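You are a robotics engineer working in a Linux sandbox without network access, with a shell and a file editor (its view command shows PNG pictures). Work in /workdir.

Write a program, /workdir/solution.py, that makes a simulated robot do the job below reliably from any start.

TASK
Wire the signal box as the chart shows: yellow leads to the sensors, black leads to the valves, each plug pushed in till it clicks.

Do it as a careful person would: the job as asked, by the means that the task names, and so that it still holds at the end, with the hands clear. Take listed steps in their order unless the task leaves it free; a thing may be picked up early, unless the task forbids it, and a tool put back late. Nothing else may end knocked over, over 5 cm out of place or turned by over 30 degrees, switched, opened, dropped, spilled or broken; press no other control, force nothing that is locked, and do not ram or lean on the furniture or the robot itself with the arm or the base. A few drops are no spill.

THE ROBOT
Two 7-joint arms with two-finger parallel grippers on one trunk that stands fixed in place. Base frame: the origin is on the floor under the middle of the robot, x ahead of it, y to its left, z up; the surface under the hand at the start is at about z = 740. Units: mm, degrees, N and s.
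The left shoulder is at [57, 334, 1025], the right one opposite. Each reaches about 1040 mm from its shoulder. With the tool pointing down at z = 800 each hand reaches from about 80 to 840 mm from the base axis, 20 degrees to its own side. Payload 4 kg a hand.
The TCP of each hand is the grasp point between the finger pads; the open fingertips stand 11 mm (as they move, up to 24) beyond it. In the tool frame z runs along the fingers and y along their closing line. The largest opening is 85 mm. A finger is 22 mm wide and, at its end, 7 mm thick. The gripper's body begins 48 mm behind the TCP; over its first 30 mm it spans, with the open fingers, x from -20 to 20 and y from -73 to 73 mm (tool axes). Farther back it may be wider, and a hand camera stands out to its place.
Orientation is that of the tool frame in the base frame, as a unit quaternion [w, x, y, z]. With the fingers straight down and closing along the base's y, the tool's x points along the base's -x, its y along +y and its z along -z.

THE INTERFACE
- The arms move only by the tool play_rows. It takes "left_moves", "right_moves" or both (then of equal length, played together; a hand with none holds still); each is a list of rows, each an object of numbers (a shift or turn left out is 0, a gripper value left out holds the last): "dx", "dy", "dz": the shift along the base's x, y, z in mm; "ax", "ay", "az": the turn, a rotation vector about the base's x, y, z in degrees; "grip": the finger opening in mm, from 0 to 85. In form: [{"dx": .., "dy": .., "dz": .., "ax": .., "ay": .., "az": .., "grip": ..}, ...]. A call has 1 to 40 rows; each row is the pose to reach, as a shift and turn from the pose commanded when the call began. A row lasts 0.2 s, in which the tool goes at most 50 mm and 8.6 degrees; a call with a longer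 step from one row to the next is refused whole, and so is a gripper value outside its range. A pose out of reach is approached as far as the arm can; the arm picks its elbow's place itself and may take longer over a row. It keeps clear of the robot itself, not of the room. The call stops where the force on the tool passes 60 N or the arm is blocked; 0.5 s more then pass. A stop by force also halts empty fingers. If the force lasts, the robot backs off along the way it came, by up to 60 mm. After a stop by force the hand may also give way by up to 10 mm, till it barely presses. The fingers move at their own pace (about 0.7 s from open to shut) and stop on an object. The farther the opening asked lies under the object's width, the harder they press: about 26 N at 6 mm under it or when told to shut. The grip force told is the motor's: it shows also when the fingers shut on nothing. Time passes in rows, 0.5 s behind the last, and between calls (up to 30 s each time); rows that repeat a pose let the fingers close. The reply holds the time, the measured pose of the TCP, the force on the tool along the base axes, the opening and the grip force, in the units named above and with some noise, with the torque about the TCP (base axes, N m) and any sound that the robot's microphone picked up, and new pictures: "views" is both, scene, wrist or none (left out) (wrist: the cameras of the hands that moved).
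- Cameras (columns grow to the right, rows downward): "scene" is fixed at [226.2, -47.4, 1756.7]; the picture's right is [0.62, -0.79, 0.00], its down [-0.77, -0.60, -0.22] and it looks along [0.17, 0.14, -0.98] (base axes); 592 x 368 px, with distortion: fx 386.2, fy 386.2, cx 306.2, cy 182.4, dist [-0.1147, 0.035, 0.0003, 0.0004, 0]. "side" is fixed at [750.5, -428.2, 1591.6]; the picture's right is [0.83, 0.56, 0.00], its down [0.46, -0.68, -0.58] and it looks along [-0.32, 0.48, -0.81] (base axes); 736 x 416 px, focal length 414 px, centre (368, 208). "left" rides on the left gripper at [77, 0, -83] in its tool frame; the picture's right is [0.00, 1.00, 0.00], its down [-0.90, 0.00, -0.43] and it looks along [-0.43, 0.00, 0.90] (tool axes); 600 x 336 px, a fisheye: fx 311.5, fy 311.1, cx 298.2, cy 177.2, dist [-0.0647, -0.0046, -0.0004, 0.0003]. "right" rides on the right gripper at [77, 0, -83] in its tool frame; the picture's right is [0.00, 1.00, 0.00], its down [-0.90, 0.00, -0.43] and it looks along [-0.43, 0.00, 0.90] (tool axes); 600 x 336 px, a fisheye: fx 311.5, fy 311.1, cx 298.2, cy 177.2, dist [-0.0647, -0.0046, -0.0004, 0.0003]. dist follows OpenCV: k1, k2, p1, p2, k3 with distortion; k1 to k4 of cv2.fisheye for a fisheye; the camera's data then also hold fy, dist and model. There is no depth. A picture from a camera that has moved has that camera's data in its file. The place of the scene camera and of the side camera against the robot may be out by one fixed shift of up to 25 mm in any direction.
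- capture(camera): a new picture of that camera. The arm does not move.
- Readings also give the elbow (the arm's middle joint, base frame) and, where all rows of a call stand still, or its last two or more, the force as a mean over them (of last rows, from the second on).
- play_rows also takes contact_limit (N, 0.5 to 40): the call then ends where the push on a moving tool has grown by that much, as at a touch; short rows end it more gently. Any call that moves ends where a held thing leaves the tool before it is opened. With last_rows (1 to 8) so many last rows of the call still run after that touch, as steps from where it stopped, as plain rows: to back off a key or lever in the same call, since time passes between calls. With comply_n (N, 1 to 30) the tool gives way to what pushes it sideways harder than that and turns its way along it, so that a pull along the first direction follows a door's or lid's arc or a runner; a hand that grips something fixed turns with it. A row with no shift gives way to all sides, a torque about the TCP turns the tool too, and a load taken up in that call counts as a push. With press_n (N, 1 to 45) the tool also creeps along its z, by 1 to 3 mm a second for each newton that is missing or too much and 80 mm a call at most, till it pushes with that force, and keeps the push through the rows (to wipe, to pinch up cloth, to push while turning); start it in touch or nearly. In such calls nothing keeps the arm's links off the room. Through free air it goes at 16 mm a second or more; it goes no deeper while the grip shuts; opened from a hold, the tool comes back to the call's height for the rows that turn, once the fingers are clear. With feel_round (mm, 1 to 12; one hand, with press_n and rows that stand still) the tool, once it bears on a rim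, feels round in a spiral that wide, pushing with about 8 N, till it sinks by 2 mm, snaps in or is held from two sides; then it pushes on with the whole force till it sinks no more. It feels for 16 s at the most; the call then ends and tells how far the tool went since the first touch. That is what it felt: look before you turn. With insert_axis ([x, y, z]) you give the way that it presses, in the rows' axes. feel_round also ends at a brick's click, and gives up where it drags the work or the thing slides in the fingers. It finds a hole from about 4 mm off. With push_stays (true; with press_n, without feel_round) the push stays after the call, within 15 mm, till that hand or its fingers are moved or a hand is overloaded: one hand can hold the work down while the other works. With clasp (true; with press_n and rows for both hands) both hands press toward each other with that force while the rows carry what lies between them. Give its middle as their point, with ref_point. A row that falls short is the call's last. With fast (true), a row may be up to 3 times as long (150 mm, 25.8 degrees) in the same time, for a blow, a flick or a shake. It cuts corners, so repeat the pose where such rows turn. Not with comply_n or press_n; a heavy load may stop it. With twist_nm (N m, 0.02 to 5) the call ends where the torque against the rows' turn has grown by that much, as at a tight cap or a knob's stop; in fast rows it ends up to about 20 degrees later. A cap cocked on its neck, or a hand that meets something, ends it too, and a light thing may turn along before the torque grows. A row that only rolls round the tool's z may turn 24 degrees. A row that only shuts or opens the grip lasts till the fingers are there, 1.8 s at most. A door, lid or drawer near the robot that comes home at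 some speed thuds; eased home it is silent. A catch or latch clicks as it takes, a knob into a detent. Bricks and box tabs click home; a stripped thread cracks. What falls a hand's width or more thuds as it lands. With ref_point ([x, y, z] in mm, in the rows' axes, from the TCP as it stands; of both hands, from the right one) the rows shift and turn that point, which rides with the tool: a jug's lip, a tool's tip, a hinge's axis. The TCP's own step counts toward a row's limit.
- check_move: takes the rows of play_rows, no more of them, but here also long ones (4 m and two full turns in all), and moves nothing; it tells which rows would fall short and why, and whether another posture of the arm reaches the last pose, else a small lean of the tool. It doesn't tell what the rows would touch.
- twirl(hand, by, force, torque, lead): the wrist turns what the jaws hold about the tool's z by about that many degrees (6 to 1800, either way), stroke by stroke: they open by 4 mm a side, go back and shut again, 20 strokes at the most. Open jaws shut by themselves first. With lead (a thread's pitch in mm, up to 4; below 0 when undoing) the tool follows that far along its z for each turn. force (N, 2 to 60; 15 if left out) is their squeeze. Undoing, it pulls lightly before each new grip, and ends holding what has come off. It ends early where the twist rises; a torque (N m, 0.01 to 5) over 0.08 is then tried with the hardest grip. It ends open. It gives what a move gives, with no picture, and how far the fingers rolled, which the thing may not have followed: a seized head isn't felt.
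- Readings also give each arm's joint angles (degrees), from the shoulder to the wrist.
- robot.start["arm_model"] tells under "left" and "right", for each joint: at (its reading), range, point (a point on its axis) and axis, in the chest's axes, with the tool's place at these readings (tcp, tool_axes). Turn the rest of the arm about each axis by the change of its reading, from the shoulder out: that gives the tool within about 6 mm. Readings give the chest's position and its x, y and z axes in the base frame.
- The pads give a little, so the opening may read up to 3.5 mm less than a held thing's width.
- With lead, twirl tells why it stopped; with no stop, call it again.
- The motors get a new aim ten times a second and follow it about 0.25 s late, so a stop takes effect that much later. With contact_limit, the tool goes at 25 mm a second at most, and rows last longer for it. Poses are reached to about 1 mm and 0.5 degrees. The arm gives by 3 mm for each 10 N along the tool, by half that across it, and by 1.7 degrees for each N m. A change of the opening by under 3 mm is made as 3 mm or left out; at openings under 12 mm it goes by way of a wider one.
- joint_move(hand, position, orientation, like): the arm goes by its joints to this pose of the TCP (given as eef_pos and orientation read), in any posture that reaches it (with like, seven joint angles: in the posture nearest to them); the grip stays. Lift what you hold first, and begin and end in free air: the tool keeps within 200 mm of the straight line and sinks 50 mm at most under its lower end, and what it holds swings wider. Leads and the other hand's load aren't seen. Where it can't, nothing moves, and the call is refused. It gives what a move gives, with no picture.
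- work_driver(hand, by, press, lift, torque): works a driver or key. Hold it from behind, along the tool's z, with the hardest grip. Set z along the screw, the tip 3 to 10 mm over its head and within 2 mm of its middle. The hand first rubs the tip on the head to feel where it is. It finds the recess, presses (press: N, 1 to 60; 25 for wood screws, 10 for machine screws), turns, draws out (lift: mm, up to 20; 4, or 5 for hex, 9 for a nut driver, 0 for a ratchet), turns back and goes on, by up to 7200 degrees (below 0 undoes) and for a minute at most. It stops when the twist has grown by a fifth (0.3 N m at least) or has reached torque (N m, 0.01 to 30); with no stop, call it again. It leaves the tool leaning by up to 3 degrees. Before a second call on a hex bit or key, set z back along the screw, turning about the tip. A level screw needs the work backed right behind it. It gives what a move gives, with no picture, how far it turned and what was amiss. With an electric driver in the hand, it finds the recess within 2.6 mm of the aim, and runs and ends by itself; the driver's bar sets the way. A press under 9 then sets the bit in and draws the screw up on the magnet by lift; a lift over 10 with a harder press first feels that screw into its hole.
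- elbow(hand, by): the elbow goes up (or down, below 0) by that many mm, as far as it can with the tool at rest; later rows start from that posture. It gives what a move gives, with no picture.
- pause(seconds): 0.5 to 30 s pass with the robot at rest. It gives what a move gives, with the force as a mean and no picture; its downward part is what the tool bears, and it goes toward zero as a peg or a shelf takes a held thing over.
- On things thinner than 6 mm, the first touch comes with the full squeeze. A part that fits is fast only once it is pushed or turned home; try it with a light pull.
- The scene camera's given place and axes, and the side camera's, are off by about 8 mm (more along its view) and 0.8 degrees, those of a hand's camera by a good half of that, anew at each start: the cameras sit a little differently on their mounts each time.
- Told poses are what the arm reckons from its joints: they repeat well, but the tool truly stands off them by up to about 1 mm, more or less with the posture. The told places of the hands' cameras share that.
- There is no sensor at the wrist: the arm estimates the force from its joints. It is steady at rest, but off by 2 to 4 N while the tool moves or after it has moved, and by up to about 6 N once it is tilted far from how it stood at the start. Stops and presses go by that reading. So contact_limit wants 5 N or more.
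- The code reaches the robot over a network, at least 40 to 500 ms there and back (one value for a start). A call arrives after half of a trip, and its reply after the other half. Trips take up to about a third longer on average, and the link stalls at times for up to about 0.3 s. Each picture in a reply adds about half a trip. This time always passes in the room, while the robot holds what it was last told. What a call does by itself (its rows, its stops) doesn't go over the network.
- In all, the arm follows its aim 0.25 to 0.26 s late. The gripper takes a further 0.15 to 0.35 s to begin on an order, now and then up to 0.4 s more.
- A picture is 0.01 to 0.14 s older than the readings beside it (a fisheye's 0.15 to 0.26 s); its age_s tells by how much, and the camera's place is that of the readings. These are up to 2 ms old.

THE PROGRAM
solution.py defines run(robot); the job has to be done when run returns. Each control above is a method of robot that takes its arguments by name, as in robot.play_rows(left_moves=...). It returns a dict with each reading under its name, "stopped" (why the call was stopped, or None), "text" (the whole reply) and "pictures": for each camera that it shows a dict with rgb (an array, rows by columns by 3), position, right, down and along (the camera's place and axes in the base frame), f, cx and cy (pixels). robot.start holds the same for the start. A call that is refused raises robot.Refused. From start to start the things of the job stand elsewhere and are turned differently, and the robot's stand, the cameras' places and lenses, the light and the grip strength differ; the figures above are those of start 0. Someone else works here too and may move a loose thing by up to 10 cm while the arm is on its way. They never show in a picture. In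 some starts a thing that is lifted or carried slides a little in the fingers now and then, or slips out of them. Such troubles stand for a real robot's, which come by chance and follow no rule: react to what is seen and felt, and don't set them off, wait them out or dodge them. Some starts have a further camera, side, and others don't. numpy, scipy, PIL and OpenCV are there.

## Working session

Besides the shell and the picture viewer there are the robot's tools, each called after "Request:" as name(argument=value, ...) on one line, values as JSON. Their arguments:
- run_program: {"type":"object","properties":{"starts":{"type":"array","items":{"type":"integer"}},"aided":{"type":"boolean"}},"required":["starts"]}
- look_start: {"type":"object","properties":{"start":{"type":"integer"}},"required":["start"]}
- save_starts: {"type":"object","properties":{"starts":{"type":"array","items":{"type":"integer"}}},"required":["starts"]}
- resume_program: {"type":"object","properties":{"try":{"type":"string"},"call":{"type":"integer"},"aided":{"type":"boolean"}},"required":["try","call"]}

Start 0 reads:
time: 0.0
left_eef_pos: [407.2, 213.2, 1116.9]
left_orientation: [0.001, 0.0, 1.0, 0.0]
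left_wrist_force: [0.0, 0.0, 0.0]
left_torque: [0.0, 0.0, 0.0]
left_width: 85.2
left_grip_force: 0.1
left_joint angles: [-36.1, 22.6, -80.2, 84.3, 22.4, 91.4, 137.3]
left_elbow: [179.9, 430.9, 1416.0]
right_eef_pos: [485.7, -244.2, 1074.1]
right_orientation: [0.001, 0.0, 1.0, 0.0]
right_wrist_force: [0.0, 0.0, 0.0]
right_torque: [0.0, 0.0, 0.0]
right_width: 85.2
right_grip_force: 0.1
right_joint angles: [-28.6, 30.2, -67.3, 79.6, 27.7, 88.0, 143.3]
right_elbow: [236.7, -437.1, 1391.1]
chest position: [0.1, 0.1, 1024.8]
chest axes: [[1.0, 0.0, 0.0], [0.0, 1.0, 0.0], [0.0, 0.0, 1.0]]
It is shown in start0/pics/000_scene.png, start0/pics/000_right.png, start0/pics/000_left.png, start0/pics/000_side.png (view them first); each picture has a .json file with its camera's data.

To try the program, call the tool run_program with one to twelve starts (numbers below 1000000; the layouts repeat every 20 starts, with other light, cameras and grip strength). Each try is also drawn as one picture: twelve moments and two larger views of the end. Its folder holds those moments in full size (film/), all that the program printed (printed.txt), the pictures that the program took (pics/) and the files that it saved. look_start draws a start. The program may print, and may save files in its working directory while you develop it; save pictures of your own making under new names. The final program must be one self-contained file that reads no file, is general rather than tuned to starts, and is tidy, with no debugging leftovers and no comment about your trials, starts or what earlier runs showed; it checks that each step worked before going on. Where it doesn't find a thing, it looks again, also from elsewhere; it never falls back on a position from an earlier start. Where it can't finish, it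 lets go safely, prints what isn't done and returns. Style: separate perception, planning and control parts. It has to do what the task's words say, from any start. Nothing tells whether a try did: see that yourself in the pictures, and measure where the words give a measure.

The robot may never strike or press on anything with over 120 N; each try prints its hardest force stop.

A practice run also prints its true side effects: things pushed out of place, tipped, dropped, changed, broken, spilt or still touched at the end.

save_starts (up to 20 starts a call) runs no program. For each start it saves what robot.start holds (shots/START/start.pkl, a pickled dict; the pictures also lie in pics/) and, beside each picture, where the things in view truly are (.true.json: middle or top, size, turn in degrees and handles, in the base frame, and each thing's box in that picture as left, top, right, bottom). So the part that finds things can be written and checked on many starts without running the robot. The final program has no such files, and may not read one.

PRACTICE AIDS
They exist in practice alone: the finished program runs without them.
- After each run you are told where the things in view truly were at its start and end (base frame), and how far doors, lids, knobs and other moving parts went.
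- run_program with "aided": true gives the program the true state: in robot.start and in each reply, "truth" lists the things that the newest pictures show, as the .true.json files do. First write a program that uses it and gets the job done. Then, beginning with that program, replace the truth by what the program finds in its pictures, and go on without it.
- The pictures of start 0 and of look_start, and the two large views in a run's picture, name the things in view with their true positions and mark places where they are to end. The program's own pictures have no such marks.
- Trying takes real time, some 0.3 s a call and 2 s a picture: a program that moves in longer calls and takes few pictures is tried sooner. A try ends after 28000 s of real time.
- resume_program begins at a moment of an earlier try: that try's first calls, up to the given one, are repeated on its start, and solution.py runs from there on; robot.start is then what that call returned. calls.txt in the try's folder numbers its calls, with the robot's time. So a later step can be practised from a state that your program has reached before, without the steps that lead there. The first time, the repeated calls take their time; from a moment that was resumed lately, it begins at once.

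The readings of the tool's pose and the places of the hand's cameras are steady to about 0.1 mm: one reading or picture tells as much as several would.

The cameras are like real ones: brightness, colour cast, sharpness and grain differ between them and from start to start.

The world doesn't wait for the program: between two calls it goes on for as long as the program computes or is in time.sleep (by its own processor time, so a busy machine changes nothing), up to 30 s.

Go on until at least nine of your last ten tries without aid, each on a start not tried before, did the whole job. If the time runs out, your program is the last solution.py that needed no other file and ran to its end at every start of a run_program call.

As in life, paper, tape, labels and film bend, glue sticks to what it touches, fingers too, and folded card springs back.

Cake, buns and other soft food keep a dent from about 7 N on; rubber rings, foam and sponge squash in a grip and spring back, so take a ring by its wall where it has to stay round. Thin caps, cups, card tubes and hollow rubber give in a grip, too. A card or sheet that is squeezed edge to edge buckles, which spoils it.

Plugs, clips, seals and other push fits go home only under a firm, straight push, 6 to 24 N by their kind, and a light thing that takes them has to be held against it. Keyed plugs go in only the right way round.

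```bash
cd /workdir; ls -laR . | head -50; nproc; free -g; python3 -c "import cv2, numpy, scipy; print(cv2.__version__, numpy.__version__, scipy.__version__)"; for f in start0/pics/*.json; do echo $f; cat $f; echo; done
```

```text
.:
total 16
drwxr-xr-x  4 agent agent 4096 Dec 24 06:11 .
drwxr-xr-x 22 root  root  4096 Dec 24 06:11 ..
drwxr-xr-x  2 agent agent 4096 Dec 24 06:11 pics
drwxr-xr-x  3 agent agent 4096 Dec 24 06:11 start0

./pics:
total 8
drwxr-xr-x 2 agent agent 4096 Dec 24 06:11 .
drwxr-xr-x 4 agent agent 4096 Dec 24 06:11 ..

./start0:
total 12
drwxr-xr-x 3 agent agent 4096 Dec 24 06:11 .
drwxr-xr-x 4 agent agent 4096 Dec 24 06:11 ..
drwxr-xr-x 2 agent agent 4096 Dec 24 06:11 pics

./start0/pics:
total 1488
drwxr-xr-x 2 agent agent   4096 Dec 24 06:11 .
drwxr-xr-x 3 agent agent   4096 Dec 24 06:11 ..
-rw-r--r-- 1 agent agent    271 Jan  1  1970 000_left.json
-rw-r--r-- 1 agent agent 341513 Jan  1  1970 000_left.png
-rw-r--r-- 1 agent agent    273 Jan  1  1970 000_right.json
-rw-r--r-- 1 agent agent 292387 Jan  1  1970 000_right.png
-rw-r--r-- 1 agent agent    272 Jan  1  1970 000_scene.json
-rw-r--r-- 1 agent agent 364579 Jan  1  1970 000_scene.png
-rw-r--r-- 1 agent agent    193 Jan  1  1970 000_side.json
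-rw-r--r-- 1 agent agent 489527 Jan  1  1970 000_side.png
2
               total        used        free      shared  buff/cache   available
Mem:               3           0           3           0           0           3
Swap:              0           0           0
4.12.0 2.3.5 1.16.1
start0/pics/000_left.json
{"position": [331.0, 212.7, 1200.0], "right": [0.002, 1.0, -0.0003], "down": [0.9021, -0.0016, 0.4315], "along": [0.4315, -0.0011, -0.9021], "f": 311.5, "cx": 298.2, "cy": 177.2, "fy": 311.1, "dist": [-0.0647, -0.0046, -0.0004, 0.0003], "model": "fisheye", "age_s": 0.17}
start0/pics/000_right.json
{"position": [410.2, -244.0, 1156.5], "right": [0.0027, 1.0, 0.0001], "down": [0.9021, -0.0025, 0.4315], "along": [0.4315, -0.0011, -0.9021], "f": 311.5, "cx": 298.2, "cy": 177.2, "fy": 311.1, "dist": [-0.0647, -0.0046, -0.0004, 0.0003], "model": "fisheye", "age_s": 0.244}
start0/pics/000_scene.json
{"position": [226.2, -47.4, 1756.7], "right": [0.6183, -0.7859, 0.0], "down": [-0.7664, -0.603, -0.2211], "along": [0.1738, 0.1367, -0.9752], "f": 386.2, "cx": 306.2, "cy": 182.4, "fy": 386.2, "dist": [-0.1147, 0.035, 0.0003, 0.0004, 0], "model": "radial", "age_s": 0.043}
start0/pics/000_side.json
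{"position": [750.5, -428.2, 1591.6], "right": [0.8291, 0.559, 0.0], "down": [0.4554, -0.6754, -0.58], "along": [-0.3242, 0.4809, -0.8146], "f": 413.9, "cx": 368.0, "cy": 208.0, "age_s": 0.048}
```

View /workdir/start0/pics/000_scene.png

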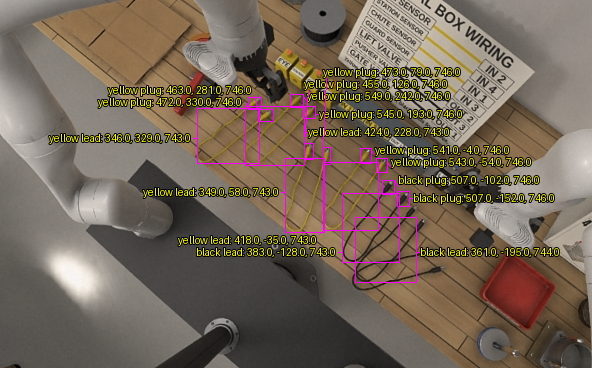

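View /workdir/start0/pics/000_right.png

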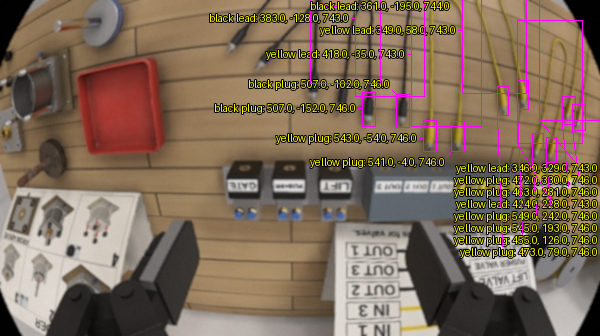

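View /workdir/start0/pics/000_left.png

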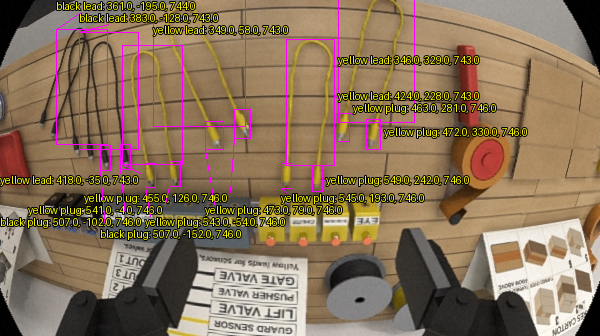

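View /workdir/start0/pics/000_side.png

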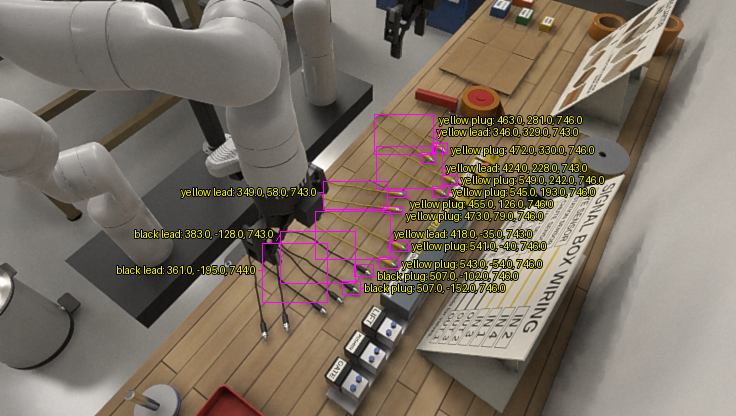

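Request:
save_starts(starts=[0,1,2,3,4,5,6,7,8,9,10,11,12,13,14,15,16,17,18,19])

```text
shots/0: start.pkl, pics/000_scene.true.json, pics/000_right.true.json, pics/000_left.true.json, pics/000_side.true.json
shots/1: start.pkl, pics/000_scene.true.json, pics/000_right.true.json, pics/000_left.true.json, pics/000_side.true.json
shots/2: start.pkl, pics/000_scene.true.json, pics/000_right.true.json, pics/000_left.true.json, pics/000_side.true.json
shots/3: start.pkl, pics/000_scene.true.json, pics/000_right.true.json, pics/000_left.true.json, pics/000_side.true.json
shots/4: start.pkl, pics/000_scene.true.json, pics/000_right.true.json, pics/000_left.true.json, pics/000_side.true.json
shots/5: start.pkl, pics/000_scene.true.json, pics/000_right.true.json, pics/000_left.true.json, pics/000_side.true.json
shots/6: start.pkl, pics/000_scene.true.json, pics/000_right.true.json, pics/000_left.true.json, pics/000_side.true.json
shots/7: start.pkl, pics/000_scene.true.json, pics/000_right.true.json, pics/000_left.true.json, pics/000_side.true.json
shots/8: start.pkl, pics/000_scene.true.json, pics/000_right.true.json, pics/000_left.true.json, pics/000_side.true.json
shots/9: start.pkl, pics/000_scene.true.json, pics/000_right.true.json, pics/000_left.true.json, pics/000_side.true.json
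shots/10: start.pkl, pics/000_scene.true.json, pics/000_right.true.json, pics/000_left.true.json, pics/000_side.true.json
shots/11: start.pkl, pics/000_scene.true.json, pics/000_right.true.json, pics/000_left.true.json, pics/000_side.true.json
shots/12: start.pkl, pics/000_scene.true.json, pics/000_right.true.json, pics/000_left.true.json, pics/000_side.true.json
shots/13: start.pkl, pics/000_scene.true.json, pics/000_right.true.json, pics/000_left.true.json, pics/000_side.true.json
shots/14: start.pkl, pics/000_scene.true.json, pics/000_right.true.json, pics/000_left.true.json, pics/000_side.true.json
shots/15: start.pkl, pics/000_scene.true.json, pics/000_right.true.json, pics/000_left.true.json, pics/000_side.true.json
shots/16: start.pkl, pics/000_scene.true.json, pics/000_right.true.json, pics/000_left.true.json, pics/000_side.true.json
shots/17: start.pkl, pics/000_scene.true.json, pics/000_right.true.json, pics/000_left.true.json, pics/000_side.true.json
shots/18: start.pkl, pics/000_scene.true.json, pics/000_right.true.json, pics/000_left.true.json, pics/000_side.true.json
shots/19: start.pkl, pics/000_scene.true.json, pics/000_right.true.json, pics/000_left.true.json, pics/000_side.true.json
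```

```bash
cd /workdir; ls shots/0 shots/0/pics; for f in shots/0/pics/*.true.json; do echo $f; cat $f; echo; done; python3 -c "
import pickle
d=pickle.load(open('shots/0/start.pkl','rb'))
for k,v in d.items():
    if k=='pictures':
        for c,p in v.items(): print(c,{a:(b if a!='rgb' else b.shape) for a,b in p.items()})
    else: print(k,':',v)
"
```

```text
shots/0:
pics
start.pkl

shots/0/pics:
000_left.json
000_left.png
000_left.true.json
000_right.json
000_right.png
000_right.true.json
000_scene.json
000_scene.png
000_scene.true.json
000_side.json
000_side.png
000_side.true.json
shots/0/pics/000_left.true.json
{"time_s": 0.0, "things": [{"name": "yellow lead", "centre": [346.0, 329.0, 743.0], "corners": [[270.0, 366.0, 742.0], [255.0, 333.0, 742.0], [442.0, 285.0, 746.0], [451.0, 334.0, 746.0]], "top_z": 746.0, "box": [338, -7, 414, 122]}, {"name": "yellow plug", "centre": [472.0, 330.0, 746.0], "size": [13.0, 13.0, 48.0], "yaw": -101.0, "tilt": 90, "foot_top_z": [740.0, 753.0], "box": [366, 119, 380, 149]}, {"name": "yellow plug", "centre": [463.0, 281.0, 746.0], "size": [13.0, 13.0, 48.0], "yaw": -101.0, "tilt": 90, "foot_top_z": [740.0, 753.0], "box": [337, 113, 349, 141]}, {"name": "yellow lead", "centre": [424.0, 228.0, 743.0], "corners": [[344.0, 256.0, 742.0], [333.0, 221.0, 742.0], [524.0, 194.0, 746.0], [528.0, 244.0, 746.0]], "top_z": 746.0, "box": [286, 39, 334, 165]}, {"name": "yellow plug", "centre": [549.0, 242.0, 746.0], "size": [13.0, 13.0, 48.0], "yaw": -95.0, "tilt": 90, "foot_top_z": [740.0, 753.0], "box": [312, 165, 322, 191]}, {"name": "yellow plug", "centre": [545.0, 193.0, 746.0], "size": [13.0, 13.0, 48.0], "yaw": -95.0, "tilt": 90, "foot_top_z": [740.0, 753.0], "box": [281, 163, 291, 188]}, {"name": "yellow lead", "centre": [349.0, 58.0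, 743.0], "corners": [[435.0, 118.0, 746.0], [262.0, 43.0, 742.0], [275.0, 10.0, 742.0], [453.0, 71.0, 746.0]], "top_z": 746.0, "box": [153, -2, 245, 126]}, {"name": "yellow plug", "centre": [455.0, 126.0, 746.0], "size": [13.0, 13.0, 48.0], "yaw": -69.0, "tilt": 90, "foot_top_z": [740.0, 753.0], "box": [234, 109, 250, 138]}, {"name": "yellow plug", "centre": [473.0, 79.0, 746.0], "size": [13.0, 13.0, 48.0], "yaw": -69.0, "tilt": 90, "foot_top_z": [740.0, 753.0], "box": [205, 121, 223, 149]}, {"name": "yellow lead", "centre": [418.0, -35.0, 743.0], "corners": [[519.0, -5.0, 746.0], [331.0, -22.0, 742.0], [333.0, -58.0, 742.0], [521.0, -55.0, 746.0]], "top_z": 746.0, "box": [122, 45, 182, 164]}, {"name": "yellow plug", "centre": [541.0, -4.0, 746.0], "size": [13.0, 13.0, 48.0], "yaw": -87.0, "tilt": 90, "foot_top_z": [740.0, 753.0], "box": [169, 161, 180, 186]}, {"name": "yellow plug", "centre": [543.0, -54.0, 746.0], "size": [13.0, 13.0, 48.0], "yaw": -87.0, "tilt": 90, "foot_top_z": [740.0, 753.0], "box": [145, 163, 155, 187]}, {"name": "black lead", "centre": [383.0, -128.0, 743.0], "corners": [[485.0, -102.0, 746.0], [295.0, -115.0, 742.0], [296.0, -146.0, 742.0], [485.0, -152.0, 746.0]], "top_z": 746.0, "box": [79, 32, 138, 149]}, {"name": "black plug", "centre": [507.0, -102.0, 746.0], "size": [13.0, 13.0, 48.0], "yaw": -90.0, "tilt": 90, "foot_top_z": [740.0, 753.0], "box": [120, 144, 130, 169]}, {"name": "black plug", "centre": [507.0, -152.0, 746.0], "size": [13.0, 13.0, 48.0], "yaw": -90.0, "tilt": 90, "foot_top_z": [740.0, 753.0], "box": [100, 145, 110, 170]}, {"name": "black lead", "centre": [361.0, -195.0, 744.0], "corners": [[279.0, -166.0, 742.0], [274.0, -200.0, 743.0], [455.0, -228.0, 746.0], [470.0, -187.0, 746.0]], "top_z": 747.0, "box": [56, 29, 107, 144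]}]}
shots/0/pics/000_right.true.json
{"time_s": 0.0, "things": [{"name": "yellow lead", "centre": [346.0, 329.0, 743.0], "corners": [[270.0, 366.0, 742.0], [255.0, 333.0, 742.0], [442.0, 285.0, 746.0], [451.0, 334.0, 746.0]], "top_z": 746.0, "box": [539, -7, 611, 120]}, {"name": "yellow plug", "centre": [472.0, 330.0, 746.0], "size": [13.0, 13.0, 48.0], "yaw": -101.0, "tilt": 90, "foot_top_z": [740.0, 753.0], "box": [572, 104, 585, 130]}, {"name": "yellow plug", "centre": [463.0, 281.0, 746.0], "size": [13.0, 13.0, 48.0], "yaw": -101.0, "tilt": 90, "foot_top_z": [740.0, 753.0], "box": [562, 96, 575, 124]}, {"name": "yellow lead", "centre": [424.0, 228.0, 743.0], "corners": [[344.0, 256.0, 742.0], [333.0, 221.0, 742.0], [524.0, 194.0, 746.0], [528.0, 244.0, 746.0]], "top_z": 746.0, "box": [517, 20, 582, 143]}, {"name": "yellow plug", "centre": [549.0, 242.0, 746.0], "size": [13.0, 13.0, 48.0], "yaw": -95.0, "tilt": 90, "foot_top_z": [740.0, 753.0], "box": [546, 137, 556, 162]}, {"name": "yellow plug", "centre": [545.0, 193.0, 746.0], "size": [13.0, 13.0, 48.0], "yaw": -95.0, "tilt": 90, "foot_top_z": [740.0, 753.0], "box": [532, 133, 543, 159]}, {"name": "yellow lead", "centre": [349.0, 58.0, 743.0], "corners": [[435.0, 118.0, 746.0], [262.0, 43.0, 742.0], [275.0, 10.0, 742.0], [453.0, 71.0, 746.0]], "top_z": 746.0, "box": [462, -37, 526, 93]}, {"name": "yellow plug", "centre": [455.0, 126.0, 746.0], "size": [13.0, 13.0, 48.0], "yaw": -69.0, "tilt": 90, "foot_top_z": [740.0, 753.0], "box": [517, 80, 528, 109]}, {"name": "yellow plug", "centre": [473.0, 79.0, 746.0], "size": [13.0, 13.0, 48.0], "yaw": -69.0, "tilt": 90, "foot_top_z": [740.0, 753.0], "box": [497, 86, 508, 115]}, {"name": "yellow lead", "centre": [418.0, -35.0, 743.0], "corners": [[519.0, -5.0, 746.0], [331.0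, -22.0, 742.0], [333.0, -58.0, 742.0], [521.0, -55.0, 746.0]], "top_z": 746.0, "box": [411, -13, 481, 126]}, {"name": "yellow plug", "centre": [541.0, -4.0, 746.0], "size": [13.0, 13.0, 48.0], "yaw": -87.0, "tilt": 90, "foot_top_z": [740.0, 753.0], "box": [451, 121, 464, 151]}, {"name": "yellow plug", "centre": [543.0, -54.0, 746.0], "size": [13.0, 13.0, 48.0], "yaw": -87.0, "tilt": 90, "foot_top_z": [740.0, 753.0], "box": [423, 120, 436, 151]}, {"name": "black lead", "centre": [383.0, -128.0, 743.0], "corners": [[485.0, -102.0, 746.0], [295.0, -115.0, 742.0], [296.0, -146.0, 742.0], [485.0, -152.0, 746.0]], "top_z": 746.0, "box": [355, -43, 424, 96]}, {"name": "black plug", "centre": [507.0, -102.0, 746.0], "size": [13.0, 13.0, 48.0], "yaw": -90.0, "tilt": 90, "foot_top_z": [740.0, 753.0], "box": [396, 94, 409, 127]}, {"name": "black plug", "centre": [507.0, -152.0, 746.0], "size": [13.0, 13.0, 48.0], "yaw": -90.0, "tilt": 90, "foot_top_z": [740.0, 753.0], "box": [362, 92, 375, 126]}, {"name": "black lead", "centre": [361.0, -195.0, 744.0], "corners": [[279.0, -166.0, 742.0], [274.0, -200.0, 743.0], [455.0, -228.0, 746.0], [470.0, -187.0, 746.0]], "top_z": 747.0, "box": [310, -57, 380, 83]}]}
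shots/0/pics/000_scene.true.json
{"time_s": 0.0, "things": [{"name": "yellow lead", "centre": [346.0, 329.0, 743.0], "corners": [[270.0, 366.0, 742.0], [255.0, 333.0, 742.0], [442.0, 285.0, 746.0], [451.0, 334.0, 746.0]], "top_z": 746.0, "box": [197, 108, 259, 163]}, {"name": "yellow plug", "centre": [472.0, 330.0, 746.0], "size": [13.0, 13.0, 48.0], "yaw": -101.0, "tilt": 90, "foot_top_z": [740.0, 753.0], "box": [248, 97, 261, 109]}, {"name": "yellow plug", "centre": [463.0, 281.0, 746.0], "size": [13.0, 13.0, 48.0], "yaw": -101.0, "tilt": 90, "foot_top_z": [740.0, 753.0], "box": [258, 109, 273, 121]}, {"name": "yellow lead", "centre": [424.0, 228.0, 743.0], "corners": [[344.0, 256.0, 742.0], [333.0, 221.0, 742.0], [524.0, 194.0, 746.0], [528.0, 244.0, 746.0]], "top_z": 746.0, "box": [245, 106, 304, 165]}, {"name": "yellow plug", "centre": [549.0, 242.0, 746.0], "size": [13.0, 13.0, 48.0], "yaw": -95.0, "tilt": 90, "foot_top_z": [740.0, 753.0], "box": [290, 94, 303, 107]}, {"name": "yellow plug", "centre": [545.0, 193.0, 746.0], "size": [13.0, 13.0, 48.0], "yaw": -95.0, "tilt": 90, "foot_top_z": [740.0, 753.0], "box": [303, 106, 315, 118]}, {"name": "yellow lead", "centre": [349.0, 58.0, 743.0], "corners": [[435.0, 118.0, 746.0], [262.0, 43.0, 742.0], [275.0, 10.0, 742.0], [453.0, 71.0, 746.0]], "top_z": 746.0, "box": [285, 158, 324, 232]}, {"name": "yellow plug", "centre": [455.0, 126.0, 746.0], "size": [13.0, 13.0, 48.0], "yaw": -69.0, "tilt": 90, "foot_top_z": [740.0, 753.0], "box": [304, 143, 313, 159]}, {"name": "yellow plug", "centre": [473.0, 79.0, 746.0], "size": [13.0, 13.0, 48.0], "yaw": -69.0, "tilt": 90, "foot_top_z": [740.0, 753.0], "box": [323, 147, 330, 164]}, {"name": "yellow lead", "centre": [418.0, -35.0, 743.0], "corners": [[519.0, -5.0, 746.0], [331.0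, -22.0, 742.0], [333.0, -58.0, 742.0], [521.0, -55.0, 746.0]], "top_z": 746.0, "box": [323, 162, 378, 230]}, {"name": "yellow plug", "centre": [541.0, -4.0, 746.0], "size": [13.0, 13.0, 48.0], "yaw": -87.0, "tilt": 90, "foot_top_z": [740.0, 753.0], "box": [360, 148, 371, 163]}, {"name": "yellow plug", "centre": [543.0, -54.0, 746.0], "size": [13.0, 13.0, 48.0], "yaw": -87.0, "tilt": 90, "foot_top_z": [740.0, 753.0], "box": [376, 158, 387, 172]}, {"name": "black lead", "centre": [383.0, -128.0, 743.0], "corners": [[485.0, -102.0, 746.0], [295.0, -115.0, 742.0], [296.0, -146.0, 742.0], [485.0, -152.0, 746.0]], "top_z": 746.0, "box": [342, 193, 399, 262]}, {"name": "black plug", "centre": [507.0, -102.0, 746.0], "size": [13.0, 13.0, 48.0], "yaw": -90.0, "tilt": 90, "foot_top_z": [740.0, 753.0], "box": [382, 180, 394, 194]}, {"name": "black plug", "centre": [507.0, -152.0, 746.0], "size": [13.0, 13.0, 48.0], "yaw": -90.0, "tilt": 90, "foot_top_z": [740.0, 753.0], "box": [397, 191, 409, 206]}, {"name": "black lead", "centre": [361.0, -195.0, 744.0], "corners": [[279.0, -166.0, 742.0], [274.0, -200.0, 743.0], [455.0, -228.0, 746.0], [470.0, -187.0, 746.0]], "top_z": 747.0, "box": [355, 217, 416, 282]}]}
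shots/0/pics/000_side.true.json
{"time_s": 0.0, "things": [{"name": "yellow lead", "centre": [346.0, 329.0, 743.0], "corners": [[270.0, 366.0, 742.0], [255.0, 333.0, 742.0], [442.0, 285.0, 746.0], [451.0, 334.0, 746.0]], "top_z": 746.0, "box": [374, 114, 433, 154]}, {"name": "yellow plug", "centre": [472.0, 330.0, 746.0], "size": [13.0, 13.0, 48.0], "yaw": -101.0, "tilt": 90, "foot_top_z": [740.0, 753.0], "box": [432, 143, 447, 153]}, {"name": "yellow plug", "centre": [463.0, 281.0, 746.0], "size": [13.0, 13.0, 48.0], "yaw": -101.0, "tilt": 90, "foot_top_z": [740.0, 753.0], "box": [421, 152, 435, 163]}, {"name": "yellow lead", "centre": [424.0, 228.0, 743.0], "corners": [[344.0, 256.0, 742.0], [333.0, 221.0, 742.0], [524.0, 194.0, 746.0], [528.0, 244.0, 746.0]], "top_z": 746.0, "box": [376, 146, 442, 188]}, {"name": "yellow plug", "centre": [549.0, 242.0, 746.0], "size": [13.0, 13.0, 48.0], "yaw": -95.0, "tilt": 90, "foot_top_z": [740.0, 753.0], "box": [442, 175, 457, 185]}, {"name": "yellow plug", "centre": [545.0, 193.0, 746.0], "size": [13.0, 13.0, 48.0], "yaw": -95.0, "tilt": 90, "foot_top_z": [740.0, 753.0], "box": [432, 186, 448, 197]}, {"name": "yellow lead", "centre": [349.0, 58.0, 743.0], "corners": [[435.0, 118.0, 746.0], [262.0, 43.0, 742.0], [275.0, 10.0, 742.0], [453.0, 71.0, 746.0]], "top_z": 746.0, "box": [323, 181, 387, 209]}, {"name": "yellow plug", "centre": [455.0, 126.0, 746.0], "size": [13.0, 13.0, 48.0], "yaw": -69.0, "tilt": 90, "foot_top_z": [740.0, 753.0], "box": [387, 191, 406, 197]}, {"name": "yellow plug", "centre": [473.0, 79.0, 746.0], "size": [13.0, 13.0, 48.0], "yaw": -69.0, "tilt": 90, "foot_top_z": [740.0, 753.0], "box": [383, 206, 402, 213]}, {"name": "yellow lead", "centre": [418.0, -35.0, 743.0], "corners": [[519.0, -5.0, 746.0], [331.0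, -22.0, 742.0], [333.0, -58.0, 742.0], [521.0, -55.0, 746.0]], "top_z": 746.0, "box": [315, 211, 390, 259]}, {"name": "yellow plug", "centre": [541.0, -4.0, 746.0], "size": [13.0, 13.0, 48.0], "yaw": -87.0, "tilt": 90, "foot_top_z": [740.0, 753.0], "box": [389, 241, 408, 251]}, {"name": "yellow plug", "centre": [543.0, -54.0, 746.0], "size": [13.0, 13.0, 48.0], "yaw": -87.0, "tilt": 90, "foot_top_z": [740.0, 753.0], "box": [379, 257, 398, 268]}, {"name": "black lead", "centre": [383.0, -128.0, 743.0], "corners": [[485.0, -102.0, 746.0], [295.0, -115.0, 742.0], [296.0, -146.0, 742.0], [485.0, -152.0, 746.0]], "top_z": 746.0, "box": [280, 231, 355, 283]}, {"name": "black plug", "centre": [507.0, -102.0, 746.0], "size": [13.0, 13.0, 48.0], "yaw": -90.0, "tilt": 90, "foot_top_z": [740.0, 753.0], "box": [354, 264, 373, 276]}, {"name": "black plug", "centre": [507.0, -152.0, 746.0], "size": [13.0, 13.0, 48.0], "yaw": -90.0, "tilt": 90, "foot_top_z": [740.0, 753.0], "box": [342, 281, 360, 294]}, {"name": "black lead", "centre": [361.0, -195.0, 744.0], "corners": [[279.0, -166.0, 742.0], [274.0, -200.0, 743.0], [455.0, -228.0, 746.0], [470.0, -187.0, 746.0]], "top_z": 747.0, "box": [262, 243, 327, 302]}]}
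stopped : None
text : time: 0.0
left_eef_pos: [407.2, 213.2, 1116.9]
left_orientation: [0.001, 0.0, 1.0, 0.0]
left_wrist_force: [0.0, 0.0, 0.0]
left_torque: [0.0, 0.0, 0.0]
left_width: 85.2
left_grip_force: 0.1
left_joint angles: [-36.1, 22.6, -80.2, 84.3, 22.4, 91.4, 137.3]
left_elbow: [179.9, 430.9, 1416.0]
right_eef_pos: [485.7, -244.2, 1074.1]
right_orientation: [0.001, 0.0, 1.0, 0.0]
right_wrist_force: [0.0, 0.0, 0.0]
right_torque: [0.0, 0.0, 0.0]
right_width: 85.2
right_grip_force: 0.1
right_joint angles: [-28.6, 30.2, -67.3, 79.6, 27.7, 88.0, 143.3]
right_elbow: [236.7, -437.1, 1391.1]
chest position: [0.1, 0.1, 1024.8]
chest axes: [[1.0, 0.0, 0.0], [0.0, 1.0, 0.0], [0.0, 0.0, 1.0]]
time : 0.0
left_eef_pos : [407.2, 213.2, 1116.9]
left_orientation : [0.001, 0.0, 1.0, 0.0]
left_wrist_force : [0.0, 0.0, 0.0]
left_torque : [0.0, 0.0, 0.0]
left_width : 85.2
left_grip_force : 0.1
left_joint angles : [-36.1, 22.6, -80.2, 84.3, 22.4, 91.4, 137.3]
left_elbow : [179.9, 430.9, 1416.0]
right_eef_pos : [485.7, -244.2, 1074.1]
right_orientation : [0.001, 0.0, 1.0, 0.0]
right_wrist_force : [0.0, 0.0, 0.0]
right_torque : [0.0, 0.0, 0.0]
right_width : 85.2
right_grip_force : 0.1
right_joint angles : [-28.6, 30.2, -67.3, 79.6, 27.7, 88.0, 143.3]
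right_elbow : [236.7, -437.1, 1391.1]
chest position : [0.1, 0.1, 1024.8]
chest axes : [[1.0, 0.0, 0.0], [0.0, 1.0, 0.0], [0.0, 0.0, 1.0]]
scene {'position': array([ 226.2,  -47.4, 1756.7]), 'right': array([ 0.6183, -0.7859,  0.    ]), 'down': array([-0.7664, -0.603 , -0.2211]), 'along': array([ 0.1738,  0.1367, -0.9752]), 'f': 386.2, 'cx': 306.2, 'cy': 182.4, 'fy': 386.2, 'dist': array([-0.1147,  0.035 ,  0.0003,  0.0004,  0.    ]), 'model': 'radial', 'age_s': 0.043, 'rgb': (368, 592, 3)}
right {'position': array([ 410.2, -244. , 1156.5]), 'right': array([2.7e-03, 1.0e+00, 1.0e-04]), 'down': array([ 0.9021, -0.0025,  0.4315]), 'along': array([ 0.4315, -0.0011, -0.9021]), 'f': 311.5, 'cx': 298.2, 'cy': 177.2, 'fy': 311.1, 'dist': array([-0.0647, -0.0046, -0.0004,  0.0003]), 'model': 'fisheye', 'age_s': 0.244, 'rgb': (336, 600, 3)}
left {'position': array([ 331. ,  212.7, 1200. ]), 'right': array([ 2.e-03,  1.e+00, -3.e-04]), 'down': array([ 0.9021, -0.0016,  0.4315]), 'along': array([ 0.4315, -0.0011, -0.9021]), 'f': 311.5, 'cx': 298.2, 'cy': 177.2, 'fy': 311.1, 'dist': array([-0.0647, -0.0046, -0.0004,  0.0003]), 'model': 'fisheye', 'age_s': 0.17, 'rgb': (336, 600, 3)}
side {'position': array([ 750.5, -428.2, 1591.6]), 'right': array([0.8291, 0.559 , 0.    ]), 'down': array([ 0.4554, -0.6754, -0.58  ]), 'along': array([-0.3242,  0.4809, -0.8146]), 'f': 413.9, 'cx': 368.0, 'cy': 208.0, 'age_s': 0.048, 'rgb': (416, 736, 3)}
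arm_model : {'left': {'at': [-36.11, 22.65, -80.19, 84.33, 22.35, 91.43, 137.34], 'range': [[-175.0, 175.0], [-126.0, 126.0], [-175.0, 175.0], [2.0, 145.0], [-175.0, 175.0], [-117.0, 117.0], [-175.0, 175.0]], 'point': [[60.0, 330.0, -128.4], [56.8, 334.3, 0.0], [118.5, 387.2, 194.2], [179.9, 430.7, 390.7], [329.1, 285.2, 398.5], [406.9, 213.3, 401.3], [406.9, 213.2, 233.8]], 'axis': [[0.0, 0.0, -1.0], [-0.5894, 0.8079, 0.0], [0.3111, 0.227, 0.9229], [0.6342, 0.6736, -0.3795], [0.7351, -0.6775, 0.0258], [0.6777, 0.7353, 0.0007], [0.0011, 0.0, -1.0]], 'slides': [False, False, False, False, False, False, False], 'tcp': [407.1, 213.2, 91.8], 'tool_axes': [[-1.0, 0.0, -0.0011], [0.0, 1.0, 0.0], [0.0011, 0.0, -1.0]]}, 'right': {'at': [-28.56, 30.21, -67.35, 79.56, 27.69, 88.0, 143.28], 'range': [[-175.0, 175.0], [-126.0, 126.0], [-175.0, 175.0], [2.0, 145.0], [-175.0, 175.0], [-117.0, 117.0], [-175.0, 175.0]], 'point': [[60.0, -330.0, -128.4], [57.4, -334.7, 0.0], [147.3, -390.9, 181.8], [237.0, -436.9, 366.6], [400.8, -307.9, 362.5], [485.6, -244.5, 358.9], [485.6, -244.3, 191.4]], 'axis': [[0.0, 0.0, 1.0], [0.4781, 0.8783, 0.0], [-0.4419, 0.2405, -0.8642], [-0.5163, 0.7196, 0.4643], [-0.8015, -0.597, 0.034], [-0.5974, 0.802, -0.0002], [-0.0009, -0.0004, 1.0]], 'slides': [False, False, False, False, False, False, False], 'tcp': [485.8, -244.3, 49.4], 'tool_axes': [[-1.0, 0.0006, -0.0009], [0.0006, 1.0, 0.0004], [0.0009, 0.0004, -1.0]]}}
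```

```bash
cd /workdir; mkdir -p tmp; cat > up.py <<'EOF'
import sys, cv2, numpy as np
# usage: up.py out scale [rot180] file[:x0,y0,x1,y1] ...
out=sys.argv[1]; s=float(sys.argv[2]); files=sys.argv[3:]
rot=False; cols=1
while files[0].startswith('-'):
    if files[0]=='-r': rot=True
    elif files[0].startswith('-c'): cols=int(files[0][2:])
    files=files[1:]
ims=[]
for f in files:
    box=None
    if ':' in f:
        f,b=f.split(':'); box=list(map(int,b.split(',')))
    im=cv2.imread(f)
    if box: im=im[box[1]:box[3],box[0]:box[2]]
    if rot: im=im[::-1,::-1]
    im=cv2.resize(im,None,fx=s,fy=s,interpolation=cv2.INTER_CUBIC)
    ims.append(im)
H=max(i.shape[0] for i in ims); W=max(i.shape[1] for i in ims)
rows=(len(ims)+cols-1)//cols
o=np.zeros((H*rows,W*cols,3),np.uint8)
for k,i in enumerate(ims):
    r,c=divmod(k,cols); o[r*H:r*H+i.shape[0],c*W:c*W+i.shape[1]]=i
cv2.imwrite(out,o)
EOF
python3 up.py tmp/a.png 2.5 shots/0/pics/000_scene.png; python3 up.py tmp/b.png 2.5 -r shots/0/pics/000_left.png; python3 up.py tmp/c.png 2.5 -r shots/0/pics/000_right.png
```

```text
(no output)
```

View /workdir/tmp/a.png

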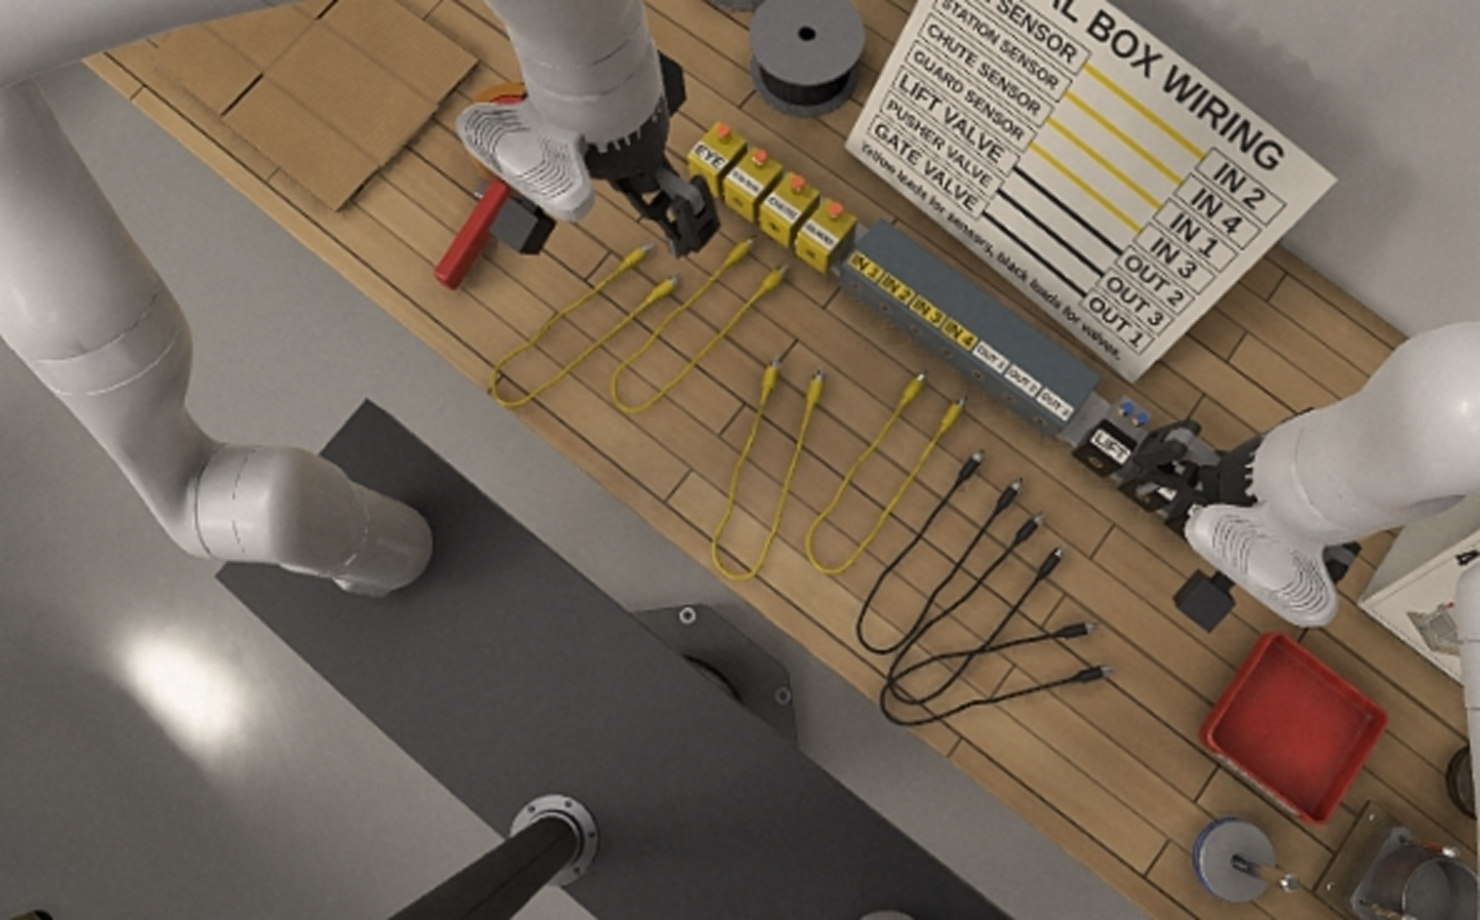

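View /workdir/tmp/b.png

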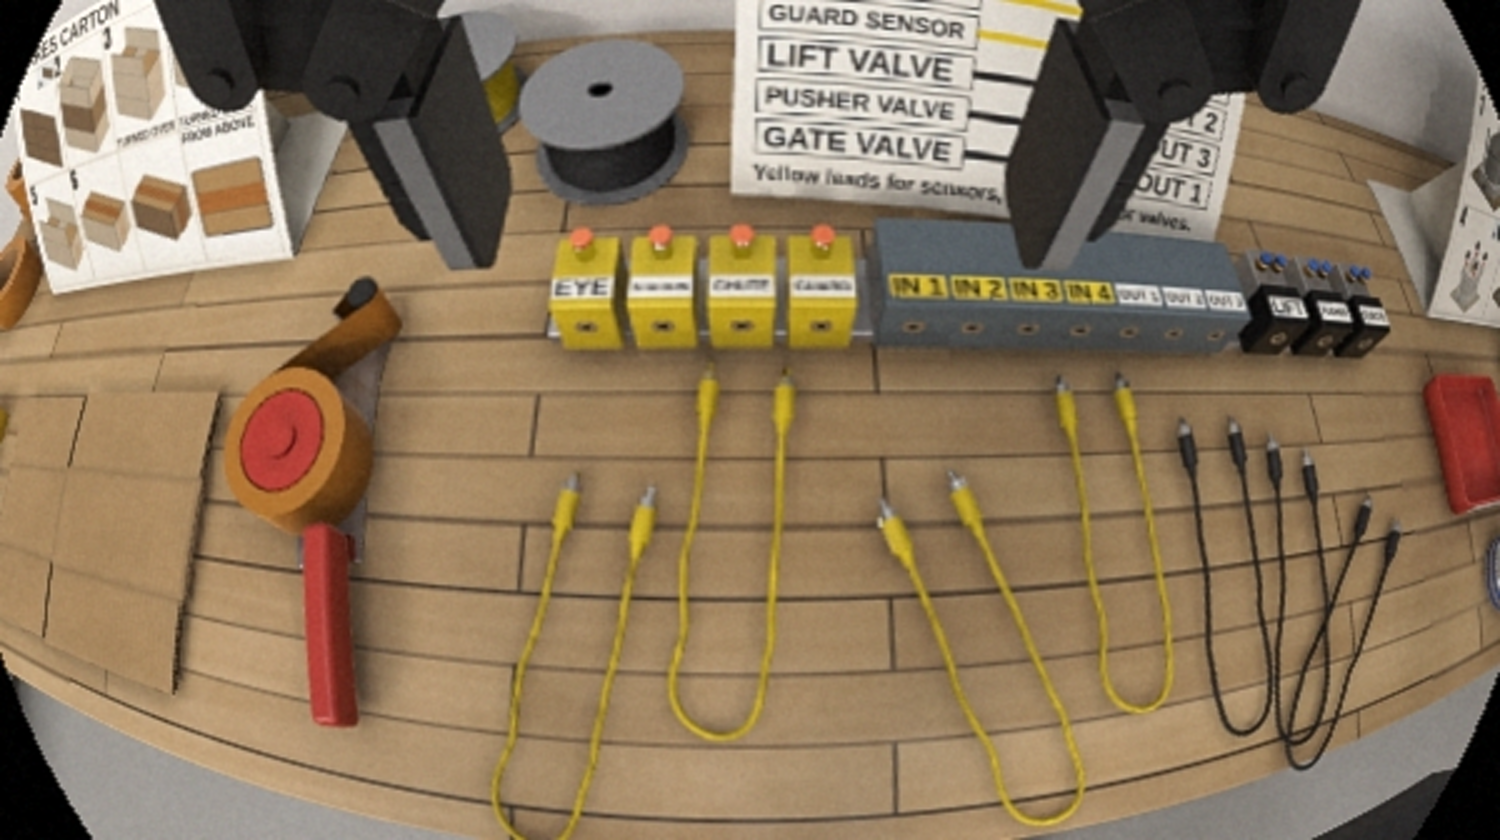

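View /workdir/tmp/c.png

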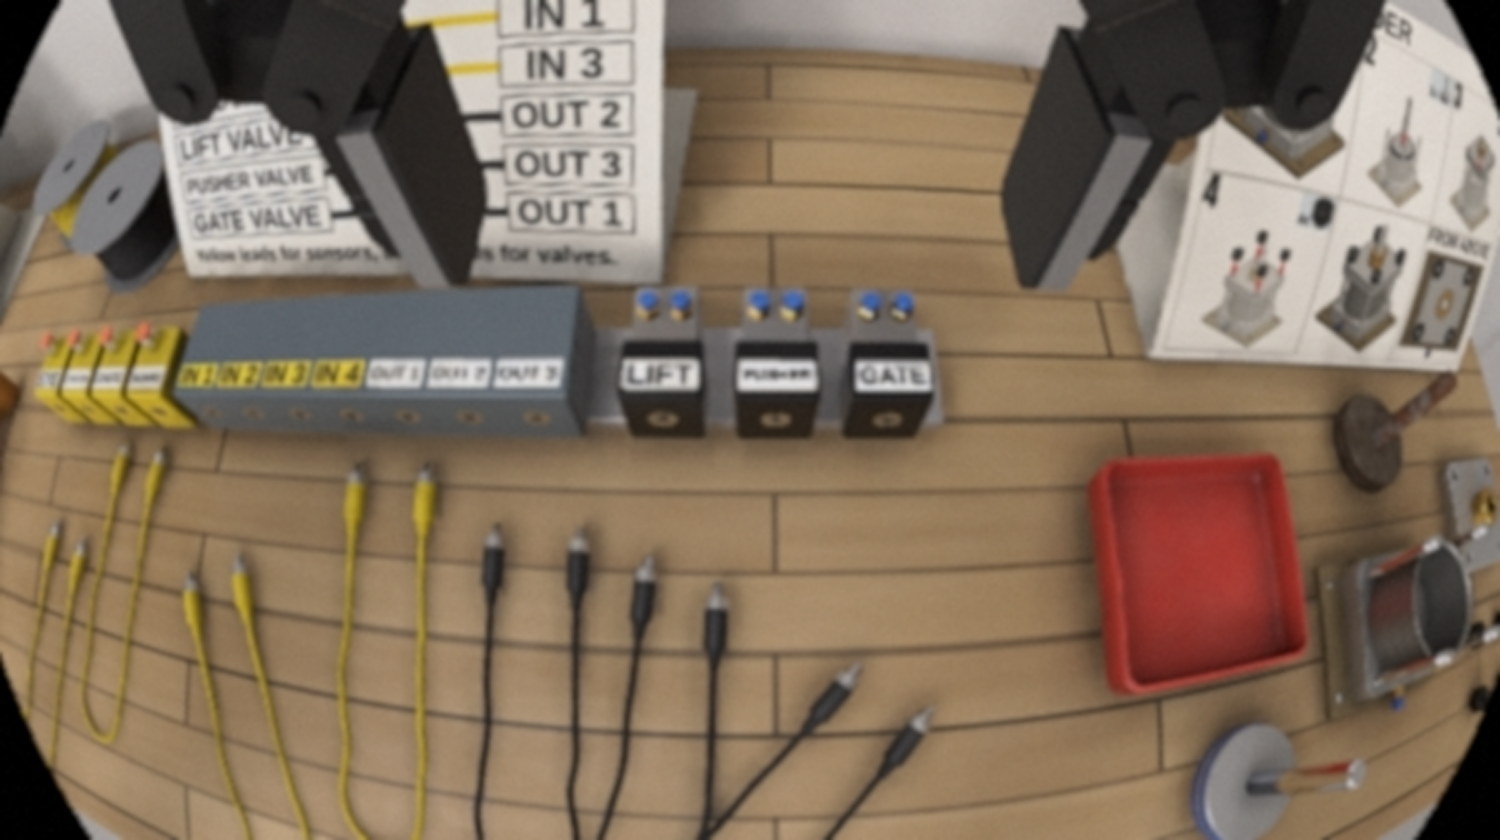

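```bash
cd /workdir; python3 up.py tmp/a.png 1.25 -c2 $(for i in 1 2 3 4 5 6; do echo shots/$i/pics/000_scene.png; done);python3 up.py tmp/b.png 1.25 -c2 $(for i in 7 8 9 10 11 12; do echo shots/$i/pics/000_scene.png; done);python3 up.py tmp/c.png 1.25 -c2 $(for i in 13 14 15 16 17 18 19; do echo shots/$i/pics/000_scene.png; done)
```

```text
(no output)
```

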